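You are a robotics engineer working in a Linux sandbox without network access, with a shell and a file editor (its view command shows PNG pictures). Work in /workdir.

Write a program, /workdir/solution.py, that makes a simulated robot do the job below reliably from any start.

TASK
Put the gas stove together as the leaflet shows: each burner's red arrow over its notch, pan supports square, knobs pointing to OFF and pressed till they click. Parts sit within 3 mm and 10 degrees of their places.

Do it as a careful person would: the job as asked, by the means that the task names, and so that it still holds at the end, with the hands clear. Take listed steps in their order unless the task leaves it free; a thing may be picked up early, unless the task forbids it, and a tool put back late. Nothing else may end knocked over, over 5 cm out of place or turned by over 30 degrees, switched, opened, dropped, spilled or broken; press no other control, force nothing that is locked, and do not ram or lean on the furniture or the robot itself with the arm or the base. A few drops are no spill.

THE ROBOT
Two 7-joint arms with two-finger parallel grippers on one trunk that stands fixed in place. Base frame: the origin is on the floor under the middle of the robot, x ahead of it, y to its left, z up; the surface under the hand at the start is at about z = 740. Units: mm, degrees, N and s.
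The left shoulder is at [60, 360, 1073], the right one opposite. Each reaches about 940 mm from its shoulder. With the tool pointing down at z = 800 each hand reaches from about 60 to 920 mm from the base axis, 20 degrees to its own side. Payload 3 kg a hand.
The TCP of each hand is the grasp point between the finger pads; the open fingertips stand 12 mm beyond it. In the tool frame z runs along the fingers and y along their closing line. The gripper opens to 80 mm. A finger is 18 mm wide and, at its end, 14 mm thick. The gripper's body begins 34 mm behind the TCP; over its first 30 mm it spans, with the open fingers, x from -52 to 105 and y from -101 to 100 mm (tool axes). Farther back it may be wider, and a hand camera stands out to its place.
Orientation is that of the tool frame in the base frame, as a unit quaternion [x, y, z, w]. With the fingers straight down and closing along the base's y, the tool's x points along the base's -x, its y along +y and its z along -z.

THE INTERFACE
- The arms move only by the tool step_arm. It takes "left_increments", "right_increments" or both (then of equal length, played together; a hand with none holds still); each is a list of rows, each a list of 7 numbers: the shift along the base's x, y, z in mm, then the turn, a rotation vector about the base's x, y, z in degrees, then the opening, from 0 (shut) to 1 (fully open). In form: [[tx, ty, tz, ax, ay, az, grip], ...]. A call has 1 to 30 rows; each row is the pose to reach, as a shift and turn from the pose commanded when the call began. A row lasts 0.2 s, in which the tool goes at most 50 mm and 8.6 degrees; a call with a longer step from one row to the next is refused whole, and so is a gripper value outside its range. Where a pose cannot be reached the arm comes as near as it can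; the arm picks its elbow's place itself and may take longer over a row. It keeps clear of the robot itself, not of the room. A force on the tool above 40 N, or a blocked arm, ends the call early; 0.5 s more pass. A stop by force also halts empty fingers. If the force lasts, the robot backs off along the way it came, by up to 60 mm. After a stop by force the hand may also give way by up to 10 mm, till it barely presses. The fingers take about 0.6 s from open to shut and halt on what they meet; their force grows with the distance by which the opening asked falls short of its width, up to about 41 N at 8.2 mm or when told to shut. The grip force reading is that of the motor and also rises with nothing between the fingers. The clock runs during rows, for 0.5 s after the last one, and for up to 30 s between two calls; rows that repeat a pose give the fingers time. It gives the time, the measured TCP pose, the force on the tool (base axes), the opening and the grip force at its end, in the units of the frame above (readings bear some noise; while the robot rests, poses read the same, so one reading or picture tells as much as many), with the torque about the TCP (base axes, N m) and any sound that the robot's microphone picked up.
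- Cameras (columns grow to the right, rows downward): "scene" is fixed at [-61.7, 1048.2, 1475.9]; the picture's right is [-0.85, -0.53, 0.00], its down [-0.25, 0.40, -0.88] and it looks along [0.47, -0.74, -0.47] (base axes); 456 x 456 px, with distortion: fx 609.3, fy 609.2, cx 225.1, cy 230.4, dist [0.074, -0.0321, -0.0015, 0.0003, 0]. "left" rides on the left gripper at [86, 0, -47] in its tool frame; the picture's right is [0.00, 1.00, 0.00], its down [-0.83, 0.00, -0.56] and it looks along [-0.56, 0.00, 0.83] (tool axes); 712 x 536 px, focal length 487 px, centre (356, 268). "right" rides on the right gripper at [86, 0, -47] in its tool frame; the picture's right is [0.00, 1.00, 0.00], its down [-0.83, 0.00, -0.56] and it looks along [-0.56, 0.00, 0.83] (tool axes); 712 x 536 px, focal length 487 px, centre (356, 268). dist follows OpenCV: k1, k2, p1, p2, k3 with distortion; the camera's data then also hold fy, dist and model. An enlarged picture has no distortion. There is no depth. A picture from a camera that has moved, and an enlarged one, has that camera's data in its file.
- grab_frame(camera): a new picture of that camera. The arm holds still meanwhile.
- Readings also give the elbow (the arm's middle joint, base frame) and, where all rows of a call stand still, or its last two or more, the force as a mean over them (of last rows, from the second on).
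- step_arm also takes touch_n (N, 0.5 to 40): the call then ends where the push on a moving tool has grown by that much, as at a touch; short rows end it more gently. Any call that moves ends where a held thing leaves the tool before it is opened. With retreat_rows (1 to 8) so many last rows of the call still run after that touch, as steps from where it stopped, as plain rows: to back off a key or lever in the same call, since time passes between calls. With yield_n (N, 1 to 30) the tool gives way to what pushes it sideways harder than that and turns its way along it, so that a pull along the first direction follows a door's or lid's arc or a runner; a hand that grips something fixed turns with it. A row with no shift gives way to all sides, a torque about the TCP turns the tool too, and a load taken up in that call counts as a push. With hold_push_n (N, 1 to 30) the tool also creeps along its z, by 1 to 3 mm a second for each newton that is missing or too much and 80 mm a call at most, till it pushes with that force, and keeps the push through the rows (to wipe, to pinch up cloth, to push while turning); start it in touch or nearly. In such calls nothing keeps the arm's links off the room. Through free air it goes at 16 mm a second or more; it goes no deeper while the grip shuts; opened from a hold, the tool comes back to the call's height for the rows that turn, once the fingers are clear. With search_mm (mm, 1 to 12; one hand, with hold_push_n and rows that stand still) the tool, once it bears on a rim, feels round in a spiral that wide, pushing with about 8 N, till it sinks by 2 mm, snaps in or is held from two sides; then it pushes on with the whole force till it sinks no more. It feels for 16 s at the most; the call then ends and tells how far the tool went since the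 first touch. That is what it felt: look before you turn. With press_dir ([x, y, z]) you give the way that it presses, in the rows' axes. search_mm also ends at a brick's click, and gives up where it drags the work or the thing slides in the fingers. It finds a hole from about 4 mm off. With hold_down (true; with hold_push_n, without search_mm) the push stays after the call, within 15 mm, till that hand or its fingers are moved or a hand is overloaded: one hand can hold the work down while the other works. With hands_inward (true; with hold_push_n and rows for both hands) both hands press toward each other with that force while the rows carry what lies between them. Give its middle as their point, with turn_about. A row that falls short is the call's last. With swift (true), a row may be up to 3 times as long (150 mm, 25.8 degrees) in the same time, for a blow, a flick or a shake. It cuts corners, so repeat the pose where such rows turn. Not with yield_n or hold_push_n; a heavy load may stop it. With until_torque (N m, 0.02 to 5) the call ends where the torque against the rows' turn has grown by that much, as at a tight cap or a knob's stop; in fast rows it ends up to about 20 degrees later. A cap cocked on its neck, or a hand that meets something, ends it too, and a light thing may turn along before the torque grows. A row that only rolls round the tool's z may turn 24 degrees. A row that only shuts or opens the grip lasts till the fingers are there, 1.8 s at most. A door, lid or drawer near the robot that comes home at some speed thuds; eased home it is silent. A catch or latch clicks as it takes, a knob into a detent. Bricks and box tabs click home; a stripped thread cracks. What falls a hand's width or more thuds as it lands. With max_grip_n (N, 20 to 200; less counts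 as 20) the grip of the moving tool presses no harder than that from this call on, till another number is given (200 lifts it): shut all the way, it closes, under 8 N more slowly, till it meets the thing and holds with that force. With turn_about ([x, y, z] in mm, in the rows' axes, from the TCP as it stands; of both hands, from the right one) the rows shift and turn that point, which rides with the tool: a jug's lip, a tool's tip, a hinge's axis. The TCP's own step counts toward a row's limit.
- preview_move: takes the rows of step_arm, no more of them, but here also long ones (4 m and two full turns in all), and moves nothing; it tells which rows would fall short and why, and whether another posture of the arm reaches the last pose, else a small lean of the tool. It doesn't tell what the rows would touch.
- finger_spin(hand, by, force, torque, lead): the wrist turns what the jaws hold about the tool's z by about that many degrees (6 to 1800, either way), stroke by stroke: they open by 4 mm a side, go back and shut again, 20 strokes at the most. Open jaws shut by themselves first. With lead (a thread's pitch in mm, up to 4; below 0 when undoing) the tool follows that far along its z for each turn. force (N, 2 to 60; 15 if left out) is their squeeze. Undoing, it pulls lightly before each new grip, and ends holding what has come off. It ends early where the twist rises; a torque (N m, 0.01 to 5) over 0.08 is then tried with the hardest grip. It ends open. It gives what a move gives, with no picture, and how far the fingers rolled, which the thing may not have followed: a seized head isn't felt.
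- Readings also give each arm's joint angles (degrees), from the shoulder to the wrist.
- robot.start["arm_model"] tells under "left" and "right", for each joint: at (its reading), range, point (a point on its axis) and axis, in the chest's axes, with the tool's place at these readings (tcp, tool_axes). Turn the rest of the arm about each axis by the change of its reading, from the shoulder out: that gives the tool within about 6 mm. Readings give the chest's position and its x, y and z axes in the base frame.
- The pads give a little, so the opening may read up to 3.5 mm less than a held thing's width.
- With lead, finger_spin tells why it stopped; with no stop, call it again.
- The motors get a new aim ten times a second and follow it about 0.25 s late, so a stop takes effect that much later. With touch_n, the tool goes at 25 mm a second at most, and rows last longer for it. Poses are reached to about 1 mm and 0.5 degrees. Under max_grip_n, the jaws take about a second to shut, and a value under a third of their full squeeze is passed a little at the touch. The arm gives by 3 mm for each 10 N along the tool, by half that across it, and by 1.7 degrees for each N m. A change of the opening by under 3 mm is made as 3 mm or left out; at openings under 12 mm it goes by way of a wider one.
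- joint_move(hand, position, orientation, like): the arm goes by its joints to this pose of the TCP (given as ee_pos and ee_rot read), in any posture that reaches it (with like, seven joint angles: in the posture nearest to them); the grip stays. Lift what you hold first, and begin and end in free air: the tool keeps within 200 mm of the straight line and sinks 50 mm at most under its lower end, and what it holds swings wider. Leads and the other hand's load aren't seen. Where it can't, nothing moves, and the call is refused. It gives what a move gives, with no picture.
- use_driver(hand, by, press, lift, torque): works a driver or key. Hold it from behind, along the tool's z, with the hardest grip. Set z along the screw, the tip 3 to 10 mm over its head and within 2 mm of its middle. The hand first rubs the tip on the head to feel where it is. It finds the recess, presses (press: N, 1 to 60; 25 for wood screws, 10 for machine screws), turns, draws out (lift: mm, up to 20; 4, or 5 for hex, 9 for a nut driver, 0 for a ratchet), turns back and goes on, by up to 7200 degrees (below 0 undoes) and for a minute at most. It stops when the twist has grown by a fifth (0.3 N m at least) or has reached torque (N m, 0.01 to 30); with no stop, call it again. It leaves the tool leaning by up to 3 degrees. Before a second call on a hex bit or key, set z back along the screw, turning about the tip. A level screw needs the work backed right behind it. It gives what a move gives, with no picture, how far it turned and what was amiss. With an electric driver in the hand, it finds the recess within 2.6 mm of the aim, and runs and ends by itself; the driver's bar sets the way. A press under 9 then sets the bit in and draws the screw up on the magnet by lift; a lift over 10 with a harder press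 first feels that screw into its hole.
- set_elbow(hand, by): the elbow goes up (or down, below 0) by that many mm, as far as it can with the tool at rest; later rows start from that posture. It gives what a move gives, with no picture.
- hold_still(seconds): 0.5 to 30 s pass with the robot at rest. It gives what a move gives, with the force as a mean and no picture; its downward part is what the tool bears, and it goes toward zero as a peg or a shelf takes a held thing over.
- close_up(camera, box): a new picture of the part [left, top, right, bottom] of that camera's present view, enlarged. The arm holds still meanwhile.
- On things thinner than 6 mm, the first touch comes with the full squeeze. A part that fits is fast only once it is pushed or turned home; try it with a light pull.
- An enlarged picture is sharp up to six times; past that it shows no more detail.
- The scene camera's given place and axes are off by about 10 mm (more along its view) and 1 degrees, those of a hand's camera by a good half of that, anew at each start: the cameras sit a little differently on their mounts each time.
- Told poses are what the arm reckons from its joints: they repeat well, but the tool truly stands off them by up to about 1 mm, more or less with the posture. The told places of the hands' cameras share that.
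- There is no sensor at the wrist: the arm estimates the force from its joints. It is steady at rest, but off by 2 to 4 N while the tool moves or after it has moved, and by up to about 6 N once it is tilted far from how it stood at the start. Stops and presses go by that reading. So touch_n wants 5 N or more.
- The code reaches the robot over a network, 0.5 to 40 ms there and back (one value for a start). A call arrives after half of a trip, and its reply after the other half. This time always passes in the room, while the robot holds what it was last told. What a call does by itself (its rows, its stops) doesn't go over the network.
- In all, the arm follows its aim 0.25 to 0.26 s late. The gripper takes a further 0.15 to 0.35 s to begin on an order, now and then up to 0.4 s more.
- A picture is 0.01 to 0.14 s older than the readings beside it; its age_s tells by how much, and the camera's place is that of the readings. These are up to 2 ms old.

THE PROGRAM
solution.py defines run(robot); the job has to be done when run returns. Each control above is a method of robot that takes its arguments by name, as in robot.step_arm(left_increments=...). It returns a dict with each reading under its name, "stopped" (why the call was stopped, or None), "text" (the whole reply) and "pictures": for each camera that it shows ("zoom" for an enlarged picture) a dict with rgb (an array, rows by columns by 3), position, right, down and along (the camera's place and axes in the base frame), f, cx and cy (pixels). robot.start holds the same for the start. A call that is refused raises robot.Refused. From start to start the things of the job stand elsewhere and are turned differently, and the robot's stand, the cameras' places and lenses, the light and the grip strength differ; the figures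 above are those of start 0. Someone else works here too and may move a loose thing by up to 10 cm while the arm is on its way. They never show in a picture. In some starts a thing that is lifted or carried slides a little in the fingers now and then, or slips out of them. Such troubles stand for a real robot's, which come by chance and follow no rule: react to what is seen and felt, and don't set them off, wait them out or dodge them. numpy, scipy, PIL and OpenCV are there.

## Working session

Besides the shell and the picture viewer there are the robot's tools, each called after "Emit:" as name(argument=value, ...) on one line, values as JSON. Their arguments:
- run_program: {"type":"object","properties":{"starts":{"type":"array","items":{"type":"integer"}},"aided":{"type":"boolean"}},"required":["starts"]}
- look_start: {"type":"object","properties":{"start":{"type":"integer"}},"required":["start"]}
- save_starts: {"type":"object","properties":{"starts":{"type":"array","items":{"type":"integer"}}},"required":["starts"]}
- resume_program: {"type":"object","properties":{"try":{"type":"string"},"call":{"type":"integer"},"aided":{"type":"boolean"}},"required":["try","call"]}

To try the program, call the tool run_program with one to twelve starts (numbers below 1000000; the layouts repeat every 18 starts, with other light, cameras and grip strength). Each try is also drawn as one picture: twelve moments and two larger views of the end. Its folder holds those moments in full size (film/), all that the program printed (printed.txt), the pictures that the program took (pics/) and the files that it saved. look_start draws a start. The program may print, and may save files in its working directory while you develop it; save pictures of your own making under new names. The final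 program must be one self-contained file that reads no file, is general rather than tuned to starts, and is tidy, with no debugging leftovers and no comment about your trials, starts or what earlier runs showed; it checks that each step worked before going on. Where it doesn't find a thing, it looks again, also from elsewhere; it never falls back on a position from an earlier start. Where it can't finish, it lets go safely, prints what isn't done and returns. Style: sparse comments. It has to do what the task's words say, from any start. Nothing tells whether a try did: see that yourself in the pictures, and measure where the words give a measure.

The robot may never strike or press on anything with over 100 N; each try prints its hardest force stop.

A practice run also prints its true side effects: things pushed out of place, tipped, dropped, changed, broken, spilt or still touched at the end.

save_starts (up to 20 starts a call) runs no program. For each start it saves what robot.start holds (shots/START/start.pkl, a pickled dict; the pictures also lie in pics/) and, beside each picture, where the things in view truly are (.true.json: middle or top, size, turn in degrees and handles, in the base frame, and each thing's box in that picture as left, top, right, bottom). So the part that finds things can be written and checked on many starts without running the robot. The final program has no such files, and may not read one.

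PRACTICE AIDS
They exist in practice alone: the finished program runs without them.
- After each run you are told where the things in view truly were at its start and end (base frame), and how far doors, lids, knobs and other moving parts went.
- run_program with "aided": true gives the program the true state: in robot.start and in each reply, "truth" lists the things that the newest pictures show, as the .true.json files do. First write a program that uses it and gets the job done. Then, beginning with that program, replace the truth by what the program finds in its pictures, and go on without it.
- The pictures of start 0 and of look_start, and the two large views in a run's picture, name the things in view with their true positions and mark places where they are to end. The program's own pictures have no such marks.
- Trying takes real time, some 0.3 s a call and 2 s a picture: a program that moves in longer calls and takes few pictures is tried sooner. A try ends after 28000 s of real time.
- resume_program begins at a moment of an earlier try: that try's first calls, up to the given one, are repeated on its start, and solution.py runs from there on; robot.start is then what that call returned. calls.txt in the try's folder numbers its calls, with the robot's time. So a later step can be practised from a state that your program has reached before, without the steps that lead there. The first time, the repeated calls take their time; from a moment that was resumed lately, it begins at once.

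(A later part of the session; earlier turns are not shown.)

View /workdir/dev/a.png

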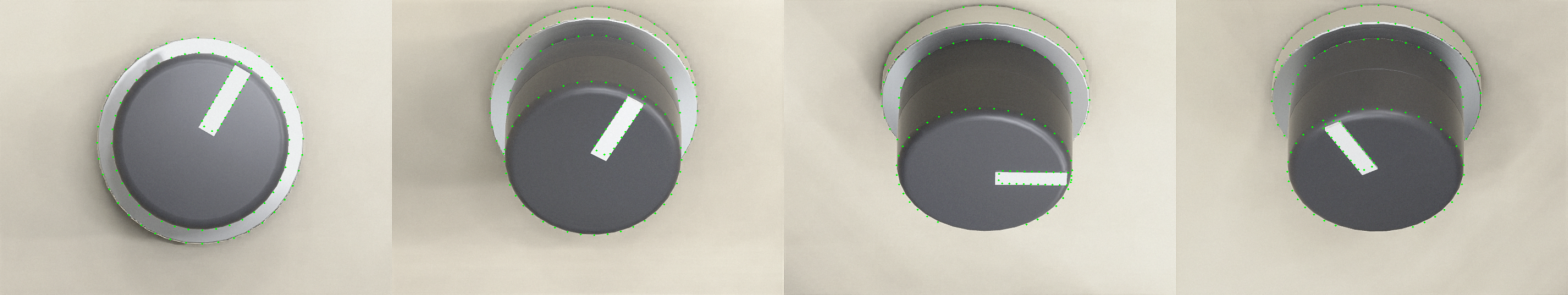

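```bash
cd /workdir && ls -la . src dev runs && cat src/1_geom.py src/2_shapes.py
```

```text
.:
total 44
drwxr-xr-x  8 agent agent 4096 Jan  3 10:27 .
drwxr-xr-x 22 root  root  4096 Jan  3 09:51 ..
drwxr-xr-x  2 agent agent 4096 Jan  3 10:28 dev
drwxr-xr-x  2 agent agent 4096 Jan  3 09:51 pics
drwxr-xr-x  7 agent agent 4096 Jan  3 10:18 runs
drwxr-xr-x 20 agent agent 4096 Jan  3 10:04 shots
-rw-r--r--  1 agent agent 8990 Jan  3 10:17 solution.py
drwxr-xr-x  2 agent agent 4096 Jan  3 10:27 src
drwxr-xr-x  3 agent agent 4096 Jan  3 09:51 start0

dev:
total 8544
drwxr-xr-x 2 agent agent    4096 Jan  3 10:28 .
drwxr-xr-x 8 agent agent    4096 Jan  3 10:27 ..
-rw-r--r-- 1 agent agent  524416 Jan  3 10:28 a.png
-rw-r--r-- 1 agent agent    2070 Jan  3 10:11 ba.py
-rw-r--r-- 1 agent agent    4135 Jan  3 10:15 base.py
-rw-r--r-- 1 agent agent     176 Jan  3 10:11 cal0.npy
-rw-r--r-- 1 agent agent 1977281 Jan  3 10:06 d.png
-rw-r--r-- 1 agent agent    1405 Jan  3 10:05 e1.py
-rw-r--r-- 1 agent agent    2165 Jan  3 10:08 e2.py
-rw-r--r-- 1 agent agent    1855 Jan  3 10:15 e3.py
-rw-r--r-- 1 agent agent    4855 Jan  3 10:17 e4.py
-rw-r--r-- 1 agent agent    2038 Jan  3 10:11 g.py
-rw-r--r-- 1 agent agent    1339 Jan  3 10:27 lib.py
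-rw-r--r-- 1 agent agent     816 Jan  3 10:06 m.py
-rw-r--r-- 1 agent agent     365 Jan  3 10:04 mont.py
-rw-r--r-- 1 agent agent  156293 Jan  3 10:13 p_bl.png
-rw-r--r-- 1 agent agent  161044 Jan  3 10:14 p_bs.png
-rw-r--r-- 1 agent agent   60760 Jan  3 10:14 p_kn.png
-rw-r--r-- 1 agent agent  113406 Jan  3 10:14 p_rg.png
-rw-r--r-- 1 agent agent   68414 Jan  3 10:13 p_sl.png
-rw-r--r-- 1 agent agent   69326 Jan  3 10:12 p_ss.png
-rw-r--r-- 1 agent agent    1956 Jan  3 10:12 prof.py
-rw-r--r-- 1 agent agent 2766259 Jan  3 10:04 scenes0.png
-rw-r--r-- 1 agent agent 2757588 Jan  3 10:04 scenes1.png
-rw-r--r-- 1 agent agent     857 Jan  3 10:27 t1.py
-rw-r--r-- 1 agent agent    1496 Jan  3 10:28 t2.py

runs:
total 28
drwxr-xr-x 7 agent agent 4096 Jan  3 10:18 .
drwxr-xr-x 8 agent agent 4096 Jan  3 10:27 ..
drwxr-xr-x 3 agent agent 4096 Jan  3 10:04 002_start1
drwxr-xr-x 4 agent agent 4096 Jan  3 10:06 003_start0
drwxr-xr-x 4 agent agent 4096 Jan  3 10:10 004_start0
drwxr-xr-x 4 agent agent 4096 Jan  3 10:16 005_start0
drwxr-xr-x 4 agent agent 4096 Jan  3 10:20 006_start0

src:
total 36
drwxr-xr-x 2 agent agent  4096 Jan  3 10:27 .
drwxr-xr-x 8 agent agent  4096 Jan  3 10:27 ..
-rw-r--r-- 1 agent agent  1834 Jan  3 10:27 1_geom.py
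-rw-r--r-- 1 agent agent  6759 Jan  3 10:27 2_shapes.py
-rw-r--r-- 1 agent agent 13727 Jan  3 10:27 3_vision.py
"""Puts the gas stove together: drip rings, burners, pan supports, knobs."""
import cv2
import numpy as np
from scipy.ndimage import grey_opening, maximum_filter
from scipy.optimize import least_squares
from scipy.spatial.transform import Rotation

# ---------------------------------------------------------------- poses (4 x 4; mm, degrees)

UP = np.array([0.0, 0.0, 1.0])
FLIP = np.diag([-1.0, 1.0, -1.0, 1.0])
inv = np.linalg.inv
norm = np.linalg.norm


def frame(at=(0, 0, 0), yaw=0.0, pitch=0.0, roll=0.0):
    pose = np.eye(4)
    pose[:3, :3] = Rotation.from_euler("ZYX", [yaw, pitch, roll], degrees=True).as_matrix()
    pose[:3, 3] = at
    return pose


def tool(at, yaw=0.0, pitch=0.0, roll=0.0):
    """A tool pose with the fingers down; below 0, pitch points them away from the camera."""
    return frame(at, yaw, pitch, roll) @ FLIP


def twist(six):
    pose = np.eye(4)
    pose[:3, :3] = Rotation.from_rotvec(six[3:], degrees=True).as_matrix()
    pose[:3, 3] = six[:3]
    return pose


def shifted(pose, by):
    pose = pose.copy()
    pose[:3, 3] += by
    return pose


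def carry(pose, points):
    return np.asarray(points, float) @ pose[:3, :3].T + pose[:3, 3]


def heading(pose):
    return np.degrees(np.arctan2(pose[1, 0], pose[0, 0]))


def lean(pose):
    return np.degrees(np.arccos(np.clip(pose[2, 2], -1, 1)))


def turn_between(start, end):
    return Rotation.from_matrix(end[:3, :3] @ start[:3, :3].T).as_rotvec(degrees=True)


def apart(a, b):
    return norm(a[:2, 3] - b[:2, 3])


def wrap(angle, period=360.0):
    return (angle + period / 2) % period - period / 2


def unit(v):
    v = np.asarray(v, float)
    return v / np.maximum(norm(v, axis=-1, keepdims=True), 1e-9)


def radial(degrees):
    a = np.radians(degrees)
    return np.stack([np.cos(a), np.sin(a), np.zeros_like(a)], -1)


# ---------------------------------------------------------------- shapes of the things

# The stove's frame lies on the glass midway between the spindles, x to the back.
GLASS_HEIGHT = 68.0
GLASS_FRONT, GLASS_BACK, GLASS_HALF_WIDTH = -37.0, 243.0, 250.0
SOCKET_X, SOCKET_Y, SOCKET_HEIGHT = 128.0, 128.0, 20.0
SPINDLE_Y, SPINDLE_HEIGHT = 33.0, 15.5
DOTS = np.array([[0, 59, 0], [0, -7, 0], [-26, 33, 0], [-26, -33, 0], [25, 33, 0], [25, -33, 0]], float)
DOT_IS_ORANGE = np.array([True, True, True, True, False, False])
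ROUND, KEYED, FINE = 0, 1, 2


class Section:
    """A polygon in (radius, height) that tells which points lie inside it."""

    def __init__(self, corners):
        self.mask = np.zeros((240, 360), np.uint8)
        cv2.fillPoly(self.mask, [np.round(np.array(corners) * 4).astype(np.int32) + 2], 1)
        self.mask = cv2.erode(self.mask, np.ones((3, 3), np.uint8)) > 0

    def holds(self, r, z):
        return self.mask[np.clip(z * 4 + 2.5, 0, 239).astype(int), np.clip(r * 4 + 2.5, 0, 359).astype(int)]


class Shape:
    """The edges of a thing as short samples, in a frame at the middle of its foot."""

    def __init__(self, name, profile, period):
        self.name, self.period = name, period
        self.profile = np.array(profile, float)
        self.radius, self.height = self.profile.max(0)
        self.section, self.prong = Section(profile), None
        self.rows, self.circles = [], []
        self.probes, self.tone = np.zeros((0, 3)), None

    def add(self, points, along, faces, brighter, span, group, outline=False):
        columns = [points, along, faces[0], faces[1], brighter, [span, group, outline]]
        self.rows.append(np.hstack([np.broadcast_to(c, points.shape) for c in columns]))
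        self.table = np.vstack(self.rows)

    def revolve(self, corners, outline=False):
        """Adds the circles that these corners of the anticlockwise profile sweep."""
        for i in corners:
            before, corner, after = self.profile[[i - 1, i, (i + 1) % len(self.profile)]]
            count = int(np.clip(corner[0] * 1.6, 40, 100))
            out = radial((np.arange(count) + 0.5) * 360 / count)
            faces = [unit(out * side[1] - UP * side[0]) for side in (corner - before, after - corner)]
            self.add(out * corner[0] + UP * corner[1], np.cross(UP, out), faces, (faces[0] + faces[1]) * outline,
                     2 * np.pi * corner[0] / count, ROUND, outline)

    def line(self, start, end, faces, brighter, spacing, outline=False):
        length = norm(end - start)
        count = max(1, int(length / spacing))
        points = start + np.outer((np.arange(count) + 0.5) / count, end - start)
        self.add(points, unit(end - start), faces, brighter, length / count, KEYED, outline)

    def paint(self, corners, bright):
        """Adds an anticlockwise polygon that is painted on the top."""
        corners = np.array([[x, y, self.height] for x, y in corners])
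        for start, end in zip(corners, np.roll(corners, -1, 0)):
            self.line(start, end, (UP, UP), np.cross(end - start, UP) * (-1 if bright else 1), 1.2)

    def solid(self, points):
        x, y, z = np.abs(points[..., 0]), np.abs(points[..., 1]), points[..., 2]
        inside = self.section.holds(np.hypot(x, y), z)
        if self.prong:
            inside |= (np.minimum(x, y) < 1.7) & self.prong.holds(np.maximum(x, y), z)
        return inside

    def hull(self):
        out = radial(np.arange(0, 360, 20.0))
        return np.vstack([out * self.radius + UP * z for z in (0, self.height)] + [out * self.radius / 2])


def redness(rgb):
    return (rgb[..., 0] - rgb[..., 1]) / (rgb[..., 0] + rgb[..., 1] + 10)


def brightness(rgb):
    return np.log(rgb.mean(-1) + 10)


def make_ring():
    shape = Shape("drip ring", [(30.6, 0), (73.5, 0), (80.2, 10.5), (80.2, 11.8), (77, 12), (71.2, 3.5), (30.6, 3.3)], 0)
    shape.revolve([3, 4, 5, 6])
    shape.circles = [(80.2, 12), (77, 12), (71.2, 3.5), (30.6, 3.5)]
    return shape


def make_burner(name, outer, top, bore, spigot):
    shape = Shape(name, [(bore, 0), (spigot - 2, 0), (spigot, 2), (spigot, 14.5), (outer, 14.5), (outer, 22),
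                         (top, 28), (bore + 2, 28), (bore, 26)], 360)
    shape.revolve([4, 5, 6, 7])
    shape.circles = [(outer, 22), (top, 28), (bore + 2, 28)]
    shape.paint([(top - 0.9, 0), (top - 11.3, 4.7), (top - 11.3, -4.7)], bright=False)
    holes = np.vstack([radial(np.arange(15, 350, 10.0)) * (top - 2.4),
                       radial((np.arange(1, 27) + 0.5) * 360 / 28) * (top - 6.9)]) + UP * 28
    for out in radial(np.arange(0, 360, 90.0)):
        shape.add(holes + out * 0.9, np.cross(UP, out), (UP, UP), out, 0.3, FINE)
    shape.holes = holes
    shape.probes = np.array([[top - back, y, 28] for back, y in ((4, 0), (6, 0), (8, 0), (10, -2), (10, 2))], float)
    shape.tone = redness
    return shape


def make_support():
    shape = Shape("pan support", [(64.6, 0), (69, 0), (69, 8.3), (64.6, 8.3)], 90)
    shape.revolve([0, 1, 2, 3], outline=True)
    shape.circles = [(69, 8.3), (64.6, 8.3), (69, 0), (64.6, 0)]
    prong = np.array([(60.2, 8.3), (68.8, 8.3), (68.8, 36.7), (76, 42.5), (76, 50.7), (30, 50.7), (30, 45.7),
                      (56.5, 40.6), (60.2, 37)])
    for out in radial(np.arange(0, 360, 90.0)):
        corners = prong[:, :1] * out + prong[:, 1:] * UP
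        for start, end in zip(corners[1:], np.roll(corners, -1, 0)[1:]):
            rim = unit(np.cross(np.cross(UP, out), end - start))
            for flank in (np.cross(UP, out), np.cross(out, UP)):
                shape.line(start + 2 * flank, end + 2 * flank, (rim, flank), rim + flank, 4, outline=True)
    shape.prong, shape.radius, shape.height = Section(prong), 76.0, 51.0
    shape.probes = np.vstack([radial(np.arange(0, 360, 90.0)) * r + UP * 48 for r in range(33, 76, 6)])
    shape.tone = lambda rgb: -brightness(rgb)
    return shape


def make_knob():
    shape = Shape("knob", [(0, 0), (19.4, 0), (19.4, 4.8), (16.1, 5.4), (15.6, 23), (14.6, 24), (0, 24)], 360)
    shape.revolve([1, 2, 3, 4])
    shape.circles = [(15.5, 23), (19.4, 4.8)]
    shape.paint([(2.6, -1.6), (15.4, -1.6), (15.4, 1.6), (2.6, 1.6)], bright=True)
    shape.probes = np.array([[x, 0, 24] for x in (5, 7, 9, 11, 13)], float)
    shape.tone = brightness
    return shape


def make_socket(bore):
    shape = Shape("socket", [(bore, 0), (29.6, 0), (29.6, 18.2), (28.1, 20), (bore + 0.9, 20), (bore, 19)], 0)
    shape.revolve([2, 3, 4, 5])
    return shape


RING, SUPPORT, KNOB = make_ring(), make_support(), make_knob()
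LARGE = make_burner("large burner", 40.8, 33.0, 13.0, 23.5)
SMALL = make_burner("small burner", 34.0, 26.0, 10.8, 19.4)
SOCKETS = {1: make_socket(24.5), -1: make_socket(20.4)}
```

```bash
cd /workdir && cat src/3_vision.py && cat dev/lib.py dev/base.py
```

```text
# ---------------------------------------------------------------- seeing

class View:
    """A picture of a hand's camera, with that camera's calibrated pose."""

    def __init__(self, picture, mount, tool_pose, opening):
        u, _, v = np.linalg.svd(np.stack([picture["right"], picture["down"], picture["along"]], 1))
        self.told = np.eye(4)
        self.told[:3, :3], self.told[:3, 3] = u @ v, picture["position"]
        self.pose = self.told @ twist(mount)
        self.f, self.middle = picture["f"], np.array([picture["cx"], picture["cy"]]) - 0.5
        self.tool, self.opening = tool_pose, opening
        self.rgb = picture["rgb"].astype(np.float32)
        self.soft = cv2.GaussianBlur(np.sqrt(self.rgb + 4), (0, 0), 0.8)
        self.grain = max(0.03, float(np.median(norm(self.soft[::3, 2::3] - self.soft[::3, :-2:3], axis=-1))) / 2)
        self.blockers = []

    def project(self, points):
        local = (np.asarray(points, float) - self.pose[:3, 3]) @ self.pose[:3, :3]
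        return local[..., :2] / np.maximum(local[..., 2:], 1) * self.f + self.middle

    def on_level(self, pixels, z):
        flat = (np.asarray(pixels, float) - self.middle) / self.f
        rays = np.concatenate([flat, np.ones_like(flat[..., :1])], -1) @ self.pose[:3, :3].T
        return self.pose[:3, 3] + rays * (z - self.pose[2, 3]) / np.minimum(rays[..., 2:], -1e-3)

    def inside(self, pixels):
        return ((pixels > 2) & (pixels < np.array(self.rgb.shape[1::-1]) - 3)).all(-1)

    @staticmethod
    def sample(image, pixels):
        grid = pixels.reshape(len(pixels), -1, 2).astype(np.float32)
        values = cv2.remap(image, grid, None, cv2.INTER_LINEAR, borderMode=cv2.BORDER_REPLICATE)
        return values.reshape(pixels.shape[:-1] + image.shape[2:])

    def sees(self, points, bodies=()):
        """Which points are in the picture and hidden neither by the fingers nor by these bodies."""
        eye = self.pose[:3, 3]
        seen = self.inside(self.project(points))
        local, lens = carry(inv(self.tool), points), carry(inv(self.tool), eye)
        for x in (10.0, 3.0, -4.0, -10.0):
            share = (lens[0] - x) / np.maximum(lens[0] - local[:, 0], 1e-3)
            _, y, z = (lens + (local - lens) * share[:, None]).T
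            depth = np.abs(y) - self.opening / 2
            seen &= ~((share < 1) & (z < 14) & (depth > -1.5) & (depth < 16.5 + np.clip(-z - 8, 0, 12)))
        steps = np.concatenate([np.arange(1.2, 30, 1.2), np.arange(30, 120, 2.5)])
        for shape, pose in list(bodies) + self.blockers:
            local, lens = carry(inv(pose), points), carry(inv(pose), eye)
            seen &= ~shape.solid(local[:, None] + unit(lens - local)[:, None] * steps[:, None]).any(1)
        return seen

    def edges(self, shape, pose, groups, reach):
        """Candidate edges across each visible sample: their offsets (mm), weights, and rates per pose change."""
        table = shape.table[np.isin(shape.table[:, 16], groups)]
        to_eye = carry(inv(pose), self.pose[:3, 3]) - table[:, :3]
        first, second = ((table[:, k:k + 3] * to_eye).sum(1) > 0 for k in (6, 9))
        table = table[np.where(table[:, 17] > 0, first ^ second, first | second)]
        table = table[self.sees(carry(pose, table[:, :3]), [(shape, pose)])]
        if not len(table):
            return np.zeros((0, 5)), np.zeros((0, 5)), np.zeros((0, 6)), np.zeros(0), np.zeros(0)
        points = carry(pose, table[:, :3])
        pixels = self.project(points)
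        rates = np.stack([self.project(points + axis * 0.1) - pixels for axis in pose[:3, :3].T], -1) * 10
        along = np.einsum("nij,nj->ni", rates, table[:, 3:6])
        across = unit(along[:, ::-1] * [1, -1])
        scale = self.f / ((points - self.pose[:3, 3]) @ self.pose[:3, 2])
        push = np.einsum("ni,nij->nj", across, rates) / scale[:, None]
        jacobian = np.hstack([push, np.radians(np.cross(table[:, :3], push))])

        half = int(np.clip(reach * np.median(scale), 3, 70)) + 5
        offsets = np.arange(-half, half + 1)
        lines = pixels[:, None] + across[:, None] * offsets[:, None]
        profile = sum(self.sample(self.soft, lines + (along * table[:, 15:16] * k)[:, None]) for k in (-0.33, 0, 0.33))
        slope = np.gradient(profile / 3, axis=1)
        polarity = np.sign((push * table[:, 12:15]).sum(1))[:, None]
        size = norm(slope, axis=-1) * (slope[..., 1] * polarity >= 0)
        sharp = size - grey_opening(size, size=(1, 11))
        left, mid, right = size[:, :-2], size[:, 1:-1], size[:, 2:]
        strength = np.where((mid > left) & (mid >= right) & self.inside(lines[:, 1:-1]), sharp[:, 1:-1], 0)
        place = offsets[1:-1] + np.clip((right - left) / np.maximum(2 * (2 * mid - left - right), 1e-6), -0.5, 0.5)
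        best = np.argsort(-strength, 1)[:, :5]
        strength, place = np.take_along_axis(strength, best, 1), np.take_along_axis(place, best, 1)
        weight = strength ** 2 / (strength ** 2 + (2.5 * self.grain) ** 2)
        weight *= 0.7 + 0.3 * strength / np.maximum(strength[:, :1], 1e-6)
        return place / scale[:, None], weight, jacobian, 1 / scale, table[:, 16]


def align(shape, views, pose, spread, groups):
    """One round of fitting within this spread (three shifts, three turns, in the thing's axes)."""
    spread = np.asarray(spread, float)
    reach = norm(spread[:3]) + np.radians(spread[3:].max()) * shape.radius + 0.5
    found = [view.edges(shape, pose, groups, reach) for view in views]
    place, weight, jacobian, pixel, _ = (np.concatenate(column) for column in zip(*found))
    if len(place) < 20:
        return pose, 0.0
    jacobian = jacobian * spread
    finest = np.maximum(0.8 * pixel, 0.22)[:, None]

    def match(guesses, blur):
        misses = place - (guesses @ jacobian.T)[..., None]
        return misses, weight * np.exp(-0.5 * (misses / np.maximum(blur, finest)) ** 2)

    blur = min(reach / 7, 2.0)
    guesses = np.random.default_rng(0).normal(0, 0.5, (int(np.clip(reach ** 2 * 8, 1, 1200)), 6))
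    guesses[0] = 0
    ranks = np.concatenate([match(part, blur)[1].max(2).mean(1) for part in np.array_split(guesses, 8)])
    guesses = guesses[np.argsort(-ranks)[:24]]
    for blur in np.geomspace(max(blur, 0.4), 0.2, 10):
        misses, agree = match(guesses, blur)
        pull = agree / (agree.sum(2, keepdims=True) + 0.15) / np.maximum(blur, finest) ** 2
        normal = (jacobian.T * pull.sum(2)[:, None]) @ jacobian + 12 * np.eye(6)
        guesses = guesses + np.linalg.solve(normal, ((pull * misses).sum(2) @ jacobian - 12 * guesses)[..., None])[..., 0]
    scores = match(guesses, 0.35)[1].max(2).mean(1)
    best = np.argmax(scores - 0.01 * (guesses ** 2).sum(1))
    return pose @ twist(guesses[best] * spread), float(scores[best])


def best_turn(shape, views, pose, span):
    """The pose turned about its axis, by up to span, to where its mark shows; and that mark's contrast."""
    turns = np.arange(-min(span, shape.period / 2), min(span, shape.period / 2), 1.0)
    contrast = np.zeros(len(turns))

    def tones(view, probes, tone):
        spun = Rotation.from_euler("z", turns[:, None], degrees=True).as_matrix() @ probes.T
        points = carry(pose, spun.transpose(0, 2, 1))
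        seen = view.sees(points.reshape(-1, 3)).reshape(len(turns), -1)
        values = tone(view.sample(view.rgb, view.project(points)))
        if not seen.any():
            return np.zeros(len(turns))
        return ((values - np.median(values[seen])) * seen).sum(1) / np.maximum(seen.sum(1), len(probes) / 3)

    for view in views:
        contrast += tones(view, shape.probes, shape.tone) / len(views)
    contrast = np.convolve(np.pad(contrast, 3, "edge"), np.ones(7) / 7, "valid")
    merit = contrast.copy()
    if shape in (LARGE, SMALL):
        merit += 0.3 * np.mean([tones(view, shape.holes, SUPPORT.tone) for view in views], 0)
    best = np.argmax(merit)
    return pose @ frame(yaw=turns[best]), float(contrast[best])


def fit(shape, views, pose, spread, span=0.0):
    """The thing's pose near this one, and how much of its outline the pictures bear out (0 to 1)."""
    spread = np.array([*spread, 0.0])
    pose, score = align(shape, views, pose, spread, [ROUND] if span > 8 else [ROUND, KEYED])
    if shape.period and span > 8:
        pose, _ = align(shape, views, pose, np.minimum(spread, [2, 2, 2, 3, 3, 0]), [ROUND])
        pose, _ = best_turn(shape, views, pose, span)
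    spread[5] = min(span, 5) if shape.period else 0
    pose, score = align(shape, views, pose, np.minimum(spread, [3, 3, 3, 4, 4, 5]), [ROUND, KEYED])
    for _ in range(2):
        pose, score = align(shape, views, pose, np.minimum(spread, [1, 1, 1.5, 1.5, 1.5, 1.5]), [ROUND, KEYED, FINE])
    return pose, score


def candidates(shape, view, level, count):
    """Places on this level where the picture shows the thing's circles, the likeliest first."""
    cell = 1.0 if shape.radius < 50 else 1.5
    height, width = view.rgb.shape[:2]
    corners = view.on_level([[0, 0], [width, 0], [0, height], [width, height]], level)[:, :2]
    low = np.maximum(corners.min(0), view.pose[:2, 3] - 620)
    high = np.minimum(corners.max(0), view.pose[:2, 3] + 620)
    ground = np.stack(np.meshgrid(*(np.arange(a, b, cell) for a, b in zip(low, high)), indexing="ij"), -1)
    votes, cover, fields = 0, 0, {}
    for radius, z in shape.circles:
        if z not in fields:
            pixels = view.project(np.dstack([ground, np.full(ground.shape[:2], level + z)]))
            plan = cv2.GaussianBlur(view.sample(view.soft, pixels), (0, 0), 0.7)
            gx, gy = cv2.Sobel(plan, -1, 0, 1) / 8, cv2.Sobel(plan, -1, 1, 0) / 8
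            seen = view.inside(pixels).astype(np.float32)
            damp = seen / ((gx ** 2 + gy ** 2).sum(2) + (3 * view.grain) ** 2)
            fields[z] = (gx ** 2 - gy ** 2).sum(2) * damp, 2 * (gx * gy).sum(2) * damp, seen
        dx, dy = (np.mgrid[-int(radius / cell) - 4:int(radius / cell) + 5, -int(radius / cell) - 4:int(radius / cell) + 5])
        band = np.exp(-0.5 * (np.hypot(dx, dy) - radius / cell) ** 2)
        band, angle = band / band.sum(), 2 * np.arctan2(dy, dx)
        votes = votes + sum(cv2.filter2D(field, -1, band * wave(angle), borderType=cv2.BORDER_CONSTANT)
                            for field, wave in zip(fields[z], (np.cos, np.sin)))
    votes = votes / len(shape.circles)
    peaks = np.argwhere((votes == maximum_filter(votes, int(shape.radius / cell))) & (votes > 0.15))
    peaks = sorted(peaks, key=lambda peak: -votes[tuple(peak)])[:count]
    return [frame([*ground[tuple(peak)], level]) for peak in peaks]


def dot_blobs(view):
    """The middles of small, round, bright patches, and whether each is orange."""
    red, green, blue = np.moveaxis(view.rgb, 2, 0)
    pixels, orange = [], []
    for is_orange, channel in ((True, red - (green + blue) / 2), (False, view.rgb.min(2))):
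        peak = cv2.morphologyEx(cv2.GaussianBlur(channel, (0, 0), 0.7), cv2.MORPH_TOPHAT, np.ones((35, 35), np.uint8))
        mask = (peak > 22) & (peak > 0.5 * cv2.dilate(peak, np.ones((9, 9), np.uint8)))
        _, labels, boxes, _ = cv2.connectedComponentsWithStats(mask.astype(np.uint8))
        for label, (x, y, w, h, area) in enumerate(boxes):
            if 12 < area < 900 and area > 0.62 * w * h and max(w, h) < 2.4 * min(w, h):
                rows, columns = np.nonzero(labels[y:y + h, x:x + w] == label)
                weights = peak[rows + y, columns + x] - 0.4 * peak[rows + y, columns + x].max()
                middle = np.average([columns + x, rows + y], axis=1, weights=np.maximum(weights, 0))
                if view.inside(middle - [w, h]) and view.inside(middle + [w, h]):
                    pixels.append(middle)
                    orange.append(is_orange)
    return np.array(pixels).reshape(-1, 2), np.array(orange, bool)


def match_dots(view, level):
    """The stove's rough pose from the pattern of its dial dots, and each matched (dot, pixel)."""
    pixels, orange = dot_blobs(view)
    seen = view.on_level(pixels, level)[:, :2] @ [1, 1j]
    model = DOTS[:, :2] @ [1, 1j]
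    best = None
    for i, j in ((0, 1), (2, 3), (0, 3), (1, 2)):
        for a in seen[orange]:
            for b in seen[orange]:
                spin = (b - a) / (model[j] - model[i])
                if abs(abs(spin) - 1) > 0.12:
                    continue
                misses = np.abs(a + (model - model[i])[:, None] * spin - seen) + 99 * (DOT_IS_ORANGE[:, None] != orange)
                hits = np.flatnonzero(misses.min(1) < 2.5)
                merit = len(hits) - misses.min(1)[hits].mean() / 3
                if len(hits) >= 5 and (best is None or merit > best[0]):
                    origin = a - model[i] * spin
                    best = (merit, frame([origin.real, origin.imag, level], np.angle(spin, deg=True)),
                            [(k, pixels[misses[k].argmin()]) for k in hits])
    return best[1:] if best else None


def calibrate(sightings, stove, mount, mount_is_free):
    """The camera's mounting error and the stove's pose that best explain all sightings of the dots."""
    def misses(x):
        dots = carry(frame(x[6:9], x[9]), DOTS)
        errors = [(x[:6] - mount) * (np.array([0.02] * 3 + [0.2] * 3) if mount_is_free else 100)]
        for view, pairs in sightings:
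            view.pose = view.told @ twist(x[:6])
            errors += [(view.project(dots[k]) - pixel) * norm(dots[k] - view.pose[:3, 3]) / view.f for k, pixel in pairs]
        return np.concatenate(errors)

    result = least_squares(misses, np.r_[mount, stove[:3, 3], heading(stove)], loss="soft_l1", f_scale=0.3)
    return result.x[:6], frame(result.x[6:9], result.x[9]), float(np.sqrt(np.mean(result.fun[6:] ** 2)))


import pickle,time,glob,os,sys,json
exec(''.join(open(f).read() for f in sorted(glob.glob('/workdir/src/[1-9]_*.py'))))
np.set_printoptions(precision=2,suppress=True,linewidth=160)
def oldview(n,mount,opening=80):
    d=pickle.load(open(n+'.pkl','rb')); v=View(d['pic'],mount,np.eye(4),opening)
    M=np.eye(4); M[:3,:3]=np.array([[0,1,0],[-.8268,0,-.5624],[-.5624,0,.8268]]).T; M[:3,3]=[86,0,-47]
    v.tool=v.told@inv(M); return v
def draw(view,items,crop=False,text=''):
    im=np.clip(255*(view.rgb/255)**.7,0,255).astype(np.uint8).copy()
    for shape,pose in items:
        t=shape.table; e=carry(inv(pose),view.pose[:3,3])-t[:,:3]
        a,b=((t[:,k:k+3]*e).sum(1)>0 for k in(6,9)); t=t[np.where(t[:,17]>0,a^b,a|b)]
        P=carry(pose,t[:,:3]); P=P[view.sees(P,[(shape,pose)])]
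        for u in view.project(P): cv2.circle(im,tuple(np.round(u*16).astype(int)),18,(0,255,0),-1,cv2.LINE_AA,4)
    cv2.putText(im,text,(4,im.shape[0]-8),0,.7,(255,255,0),2)
    return im
def tile(ims,cols,out,sc=.55):
    ims=[cv2.resize(i,None,fx=sc,fy=sc,interpolation=cv2.INTER_AREA) for i in ims]
    while len(ims)%cols: ims.append(np.zeros_like(ims[0]))
    cv2.imwrite(out,np.vstack([np.hstack(ims[i:i+cols]) for i in range(0,len(ims),cols)])[...,::-1])
def desc(p): return '[%.1f %.1f %.1f] yaw %.1f lean %.1f'%(*p[:3,3],heading(p),lean(p))
import numpy as np, cv2, pickle, json
from scipy.spatial.transform import Rotation as Rot
DOWN = Rot.from_quat([0,1,0,0])
def ori(yaw=0,pitch=0,roll=0):
    # pitch>0: camera looks more straight down (fingers point back to robot)
    return Rot.from_euler('z',yaw,degrees=True)*Rot.from_euler('y',pitch,degrees=True)*Rot.from_euler('x',roll,degrees=True)*DOWN
class Bot:
    def __init__(s,robot):
        s.r=robot; s.last=robot.start; s.grip={h:min(1,robot.start[h+'_opening']/80) for h in('left','right')}; s.n=0
    def pos(s,h): return np.array(s.last[h+'_ee_pos'],float)
    def rot(s,h): return Rot.from_quat(s.last[h+'_ee_rot'])
    def move(s,h,p=None,R=None,grip=None,step=40,astep=8,verbose=True,**kw):
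        p0,R0=s.pos(h),s.rot(h)
        p=p0 if p is None else np.array(p,float); R=R0 if R is None else R
        if grip is not None: s.grip[h]=grip
        d=p-p0; rv=(R*R0.inv()).as_rotvec(degrees=True)
        n=max(1,int(np.ceil(max(np.linalg.norm(d)/step,np.linalg.norm(rv)/astep))))
        done=0
        while done<n:
            m=min(30,n-done)
            rows=[[*(d*(i+1)/n),*(rv*(i+1)/n),s.grip[h]] for i in range(m)]
            s.last=s.r.step_arm(**{h+'_increments':[[float(x) for x in r] for r in rows]},**kw)
            done+=m
            if s.last['stopped']: break
        if verbose: print(h,'to',np.round(p,1),'at',s.pos(h),'aerr %.1f'%np.degrees((R*s.rot(h).inv()).magnitude()),'F',s.last[h+'_contact_force'],'T',s.last[h+'_torque'],'op',s.last[h+'_opening'],s.last['stopped'],s.last[h+'_joint angles'])
        return s.last
    def camto(s,h,target,dist,yaw=0,pitch=34):
        R=ori(yaw,pitch); along=R.apply([-.5624,0,.8268])
        c=np.array(target,float)-along*dist
        return s.move(h,c-R.apply([86,0,-47]),R)
    def snap(s,h,name,box=None):
        r=s.r.grab_frame(camera=h) if box is None else s.r.close_up(camera=h,box=box)
        p=r['pictures'][h if box is None else 'zoom']
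        pickle.dump({'pic':p,'truth':r.get('truth'),'state':{k:v for k,v in r.items() if k not in('pictures',)}},open(name+'.pkl','wb'))
        cv2.imwrite(name+'.png',p['rgb'][...,::-1])
        return p
    def wait(s,t=0.5):
        s.last=s.r.hold_still(seconds=t); return s.last
    def exact(s,h,p,R,tol=0.3,n=3,**kw):
        for i in range(n):
            s.move(h,p,R,verbose=False,**kw)
            if np.linalg.norm(s.pos(h)-p)<tol: break
        print(h,'exact',np.round(p,1),'err',np.round(s.pos(h)-p,1),'aerr %.2f'%np.degrees((R*s.rot(h).inv()).magnitude()),i+1)
    def zoomat(s,h,name,P,half):
        # half: half width in mm
        R=s.rot(h); c=s.pos(h)+R.apply([86,0,-47]); d=R.inv().apply(np.array(P,float)-c)
        z=d@[-.5624,0,.8268]; u=356+486.6*d[1]/z; v=268+486.6*(d@[-.8268,0,-.5624])/z
        w=min(355,486.6*half/z); hh=w*536/712
        u=np.clip(u,w,712-w); v=np.clip(v,hh,536-hh)
        return s.snap(h,name,[int(u-w),int(v-hh),int(u+w),int(v+hh)])
    def scene(s,name,P,half):
        p=s.r.start['pictures']['scene'] if 'scene' in s.r.start.get('pictures',{}) else None
        if p is None: p=getattr(s,'sp',None) or s.r.grab_frame(camera='scene')['pictures']['scene']
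        s.sp=p
        d=np.array(P,float)-p['position']; z=d@p['along']; u=p['cx']+p['f']*(d@p['right'])/z; v=p['cy']+p['f']*(d@p['down'])/z
        w=p['f']*half/z
        return s.snap('scene',name,[int(u-w),int(v-w),int(u+w),int(v+w)])
    def jaws(s,h,mm,**kw):
        s.grip[h]=mm/80
        s.last=s.r.step_arm(**{h+'_increments':[[0,0,0,0,0,0,mm/80]]},**kw)
        print(h,'jaws',mm,'->',s.last[h+'_opening'],s.last[h+'_grip_force'],s.pos(h),'F',s.last[h+'_contact_force'],s.last['stopped'],s.last['t'])
    def tr(s,key,near):
        T=s.r.grab_frame(camera='scene')['truth']
        t=min((t for t in T if key in t['name']),key=lambda t:np.linalg.norm(np.array(t['centre'][:2])-near[:2]))
        print('   TRUTH',{k:v for k,v in t.items() if k not in('box','size')}); return t
    def extra(s):
        print('   extra',{k:v for k,v in s.last.items() if not any(k.startswith(a) for a in('left_','right_','chest','text','truth','pictures','left joints','right joints'))})
```

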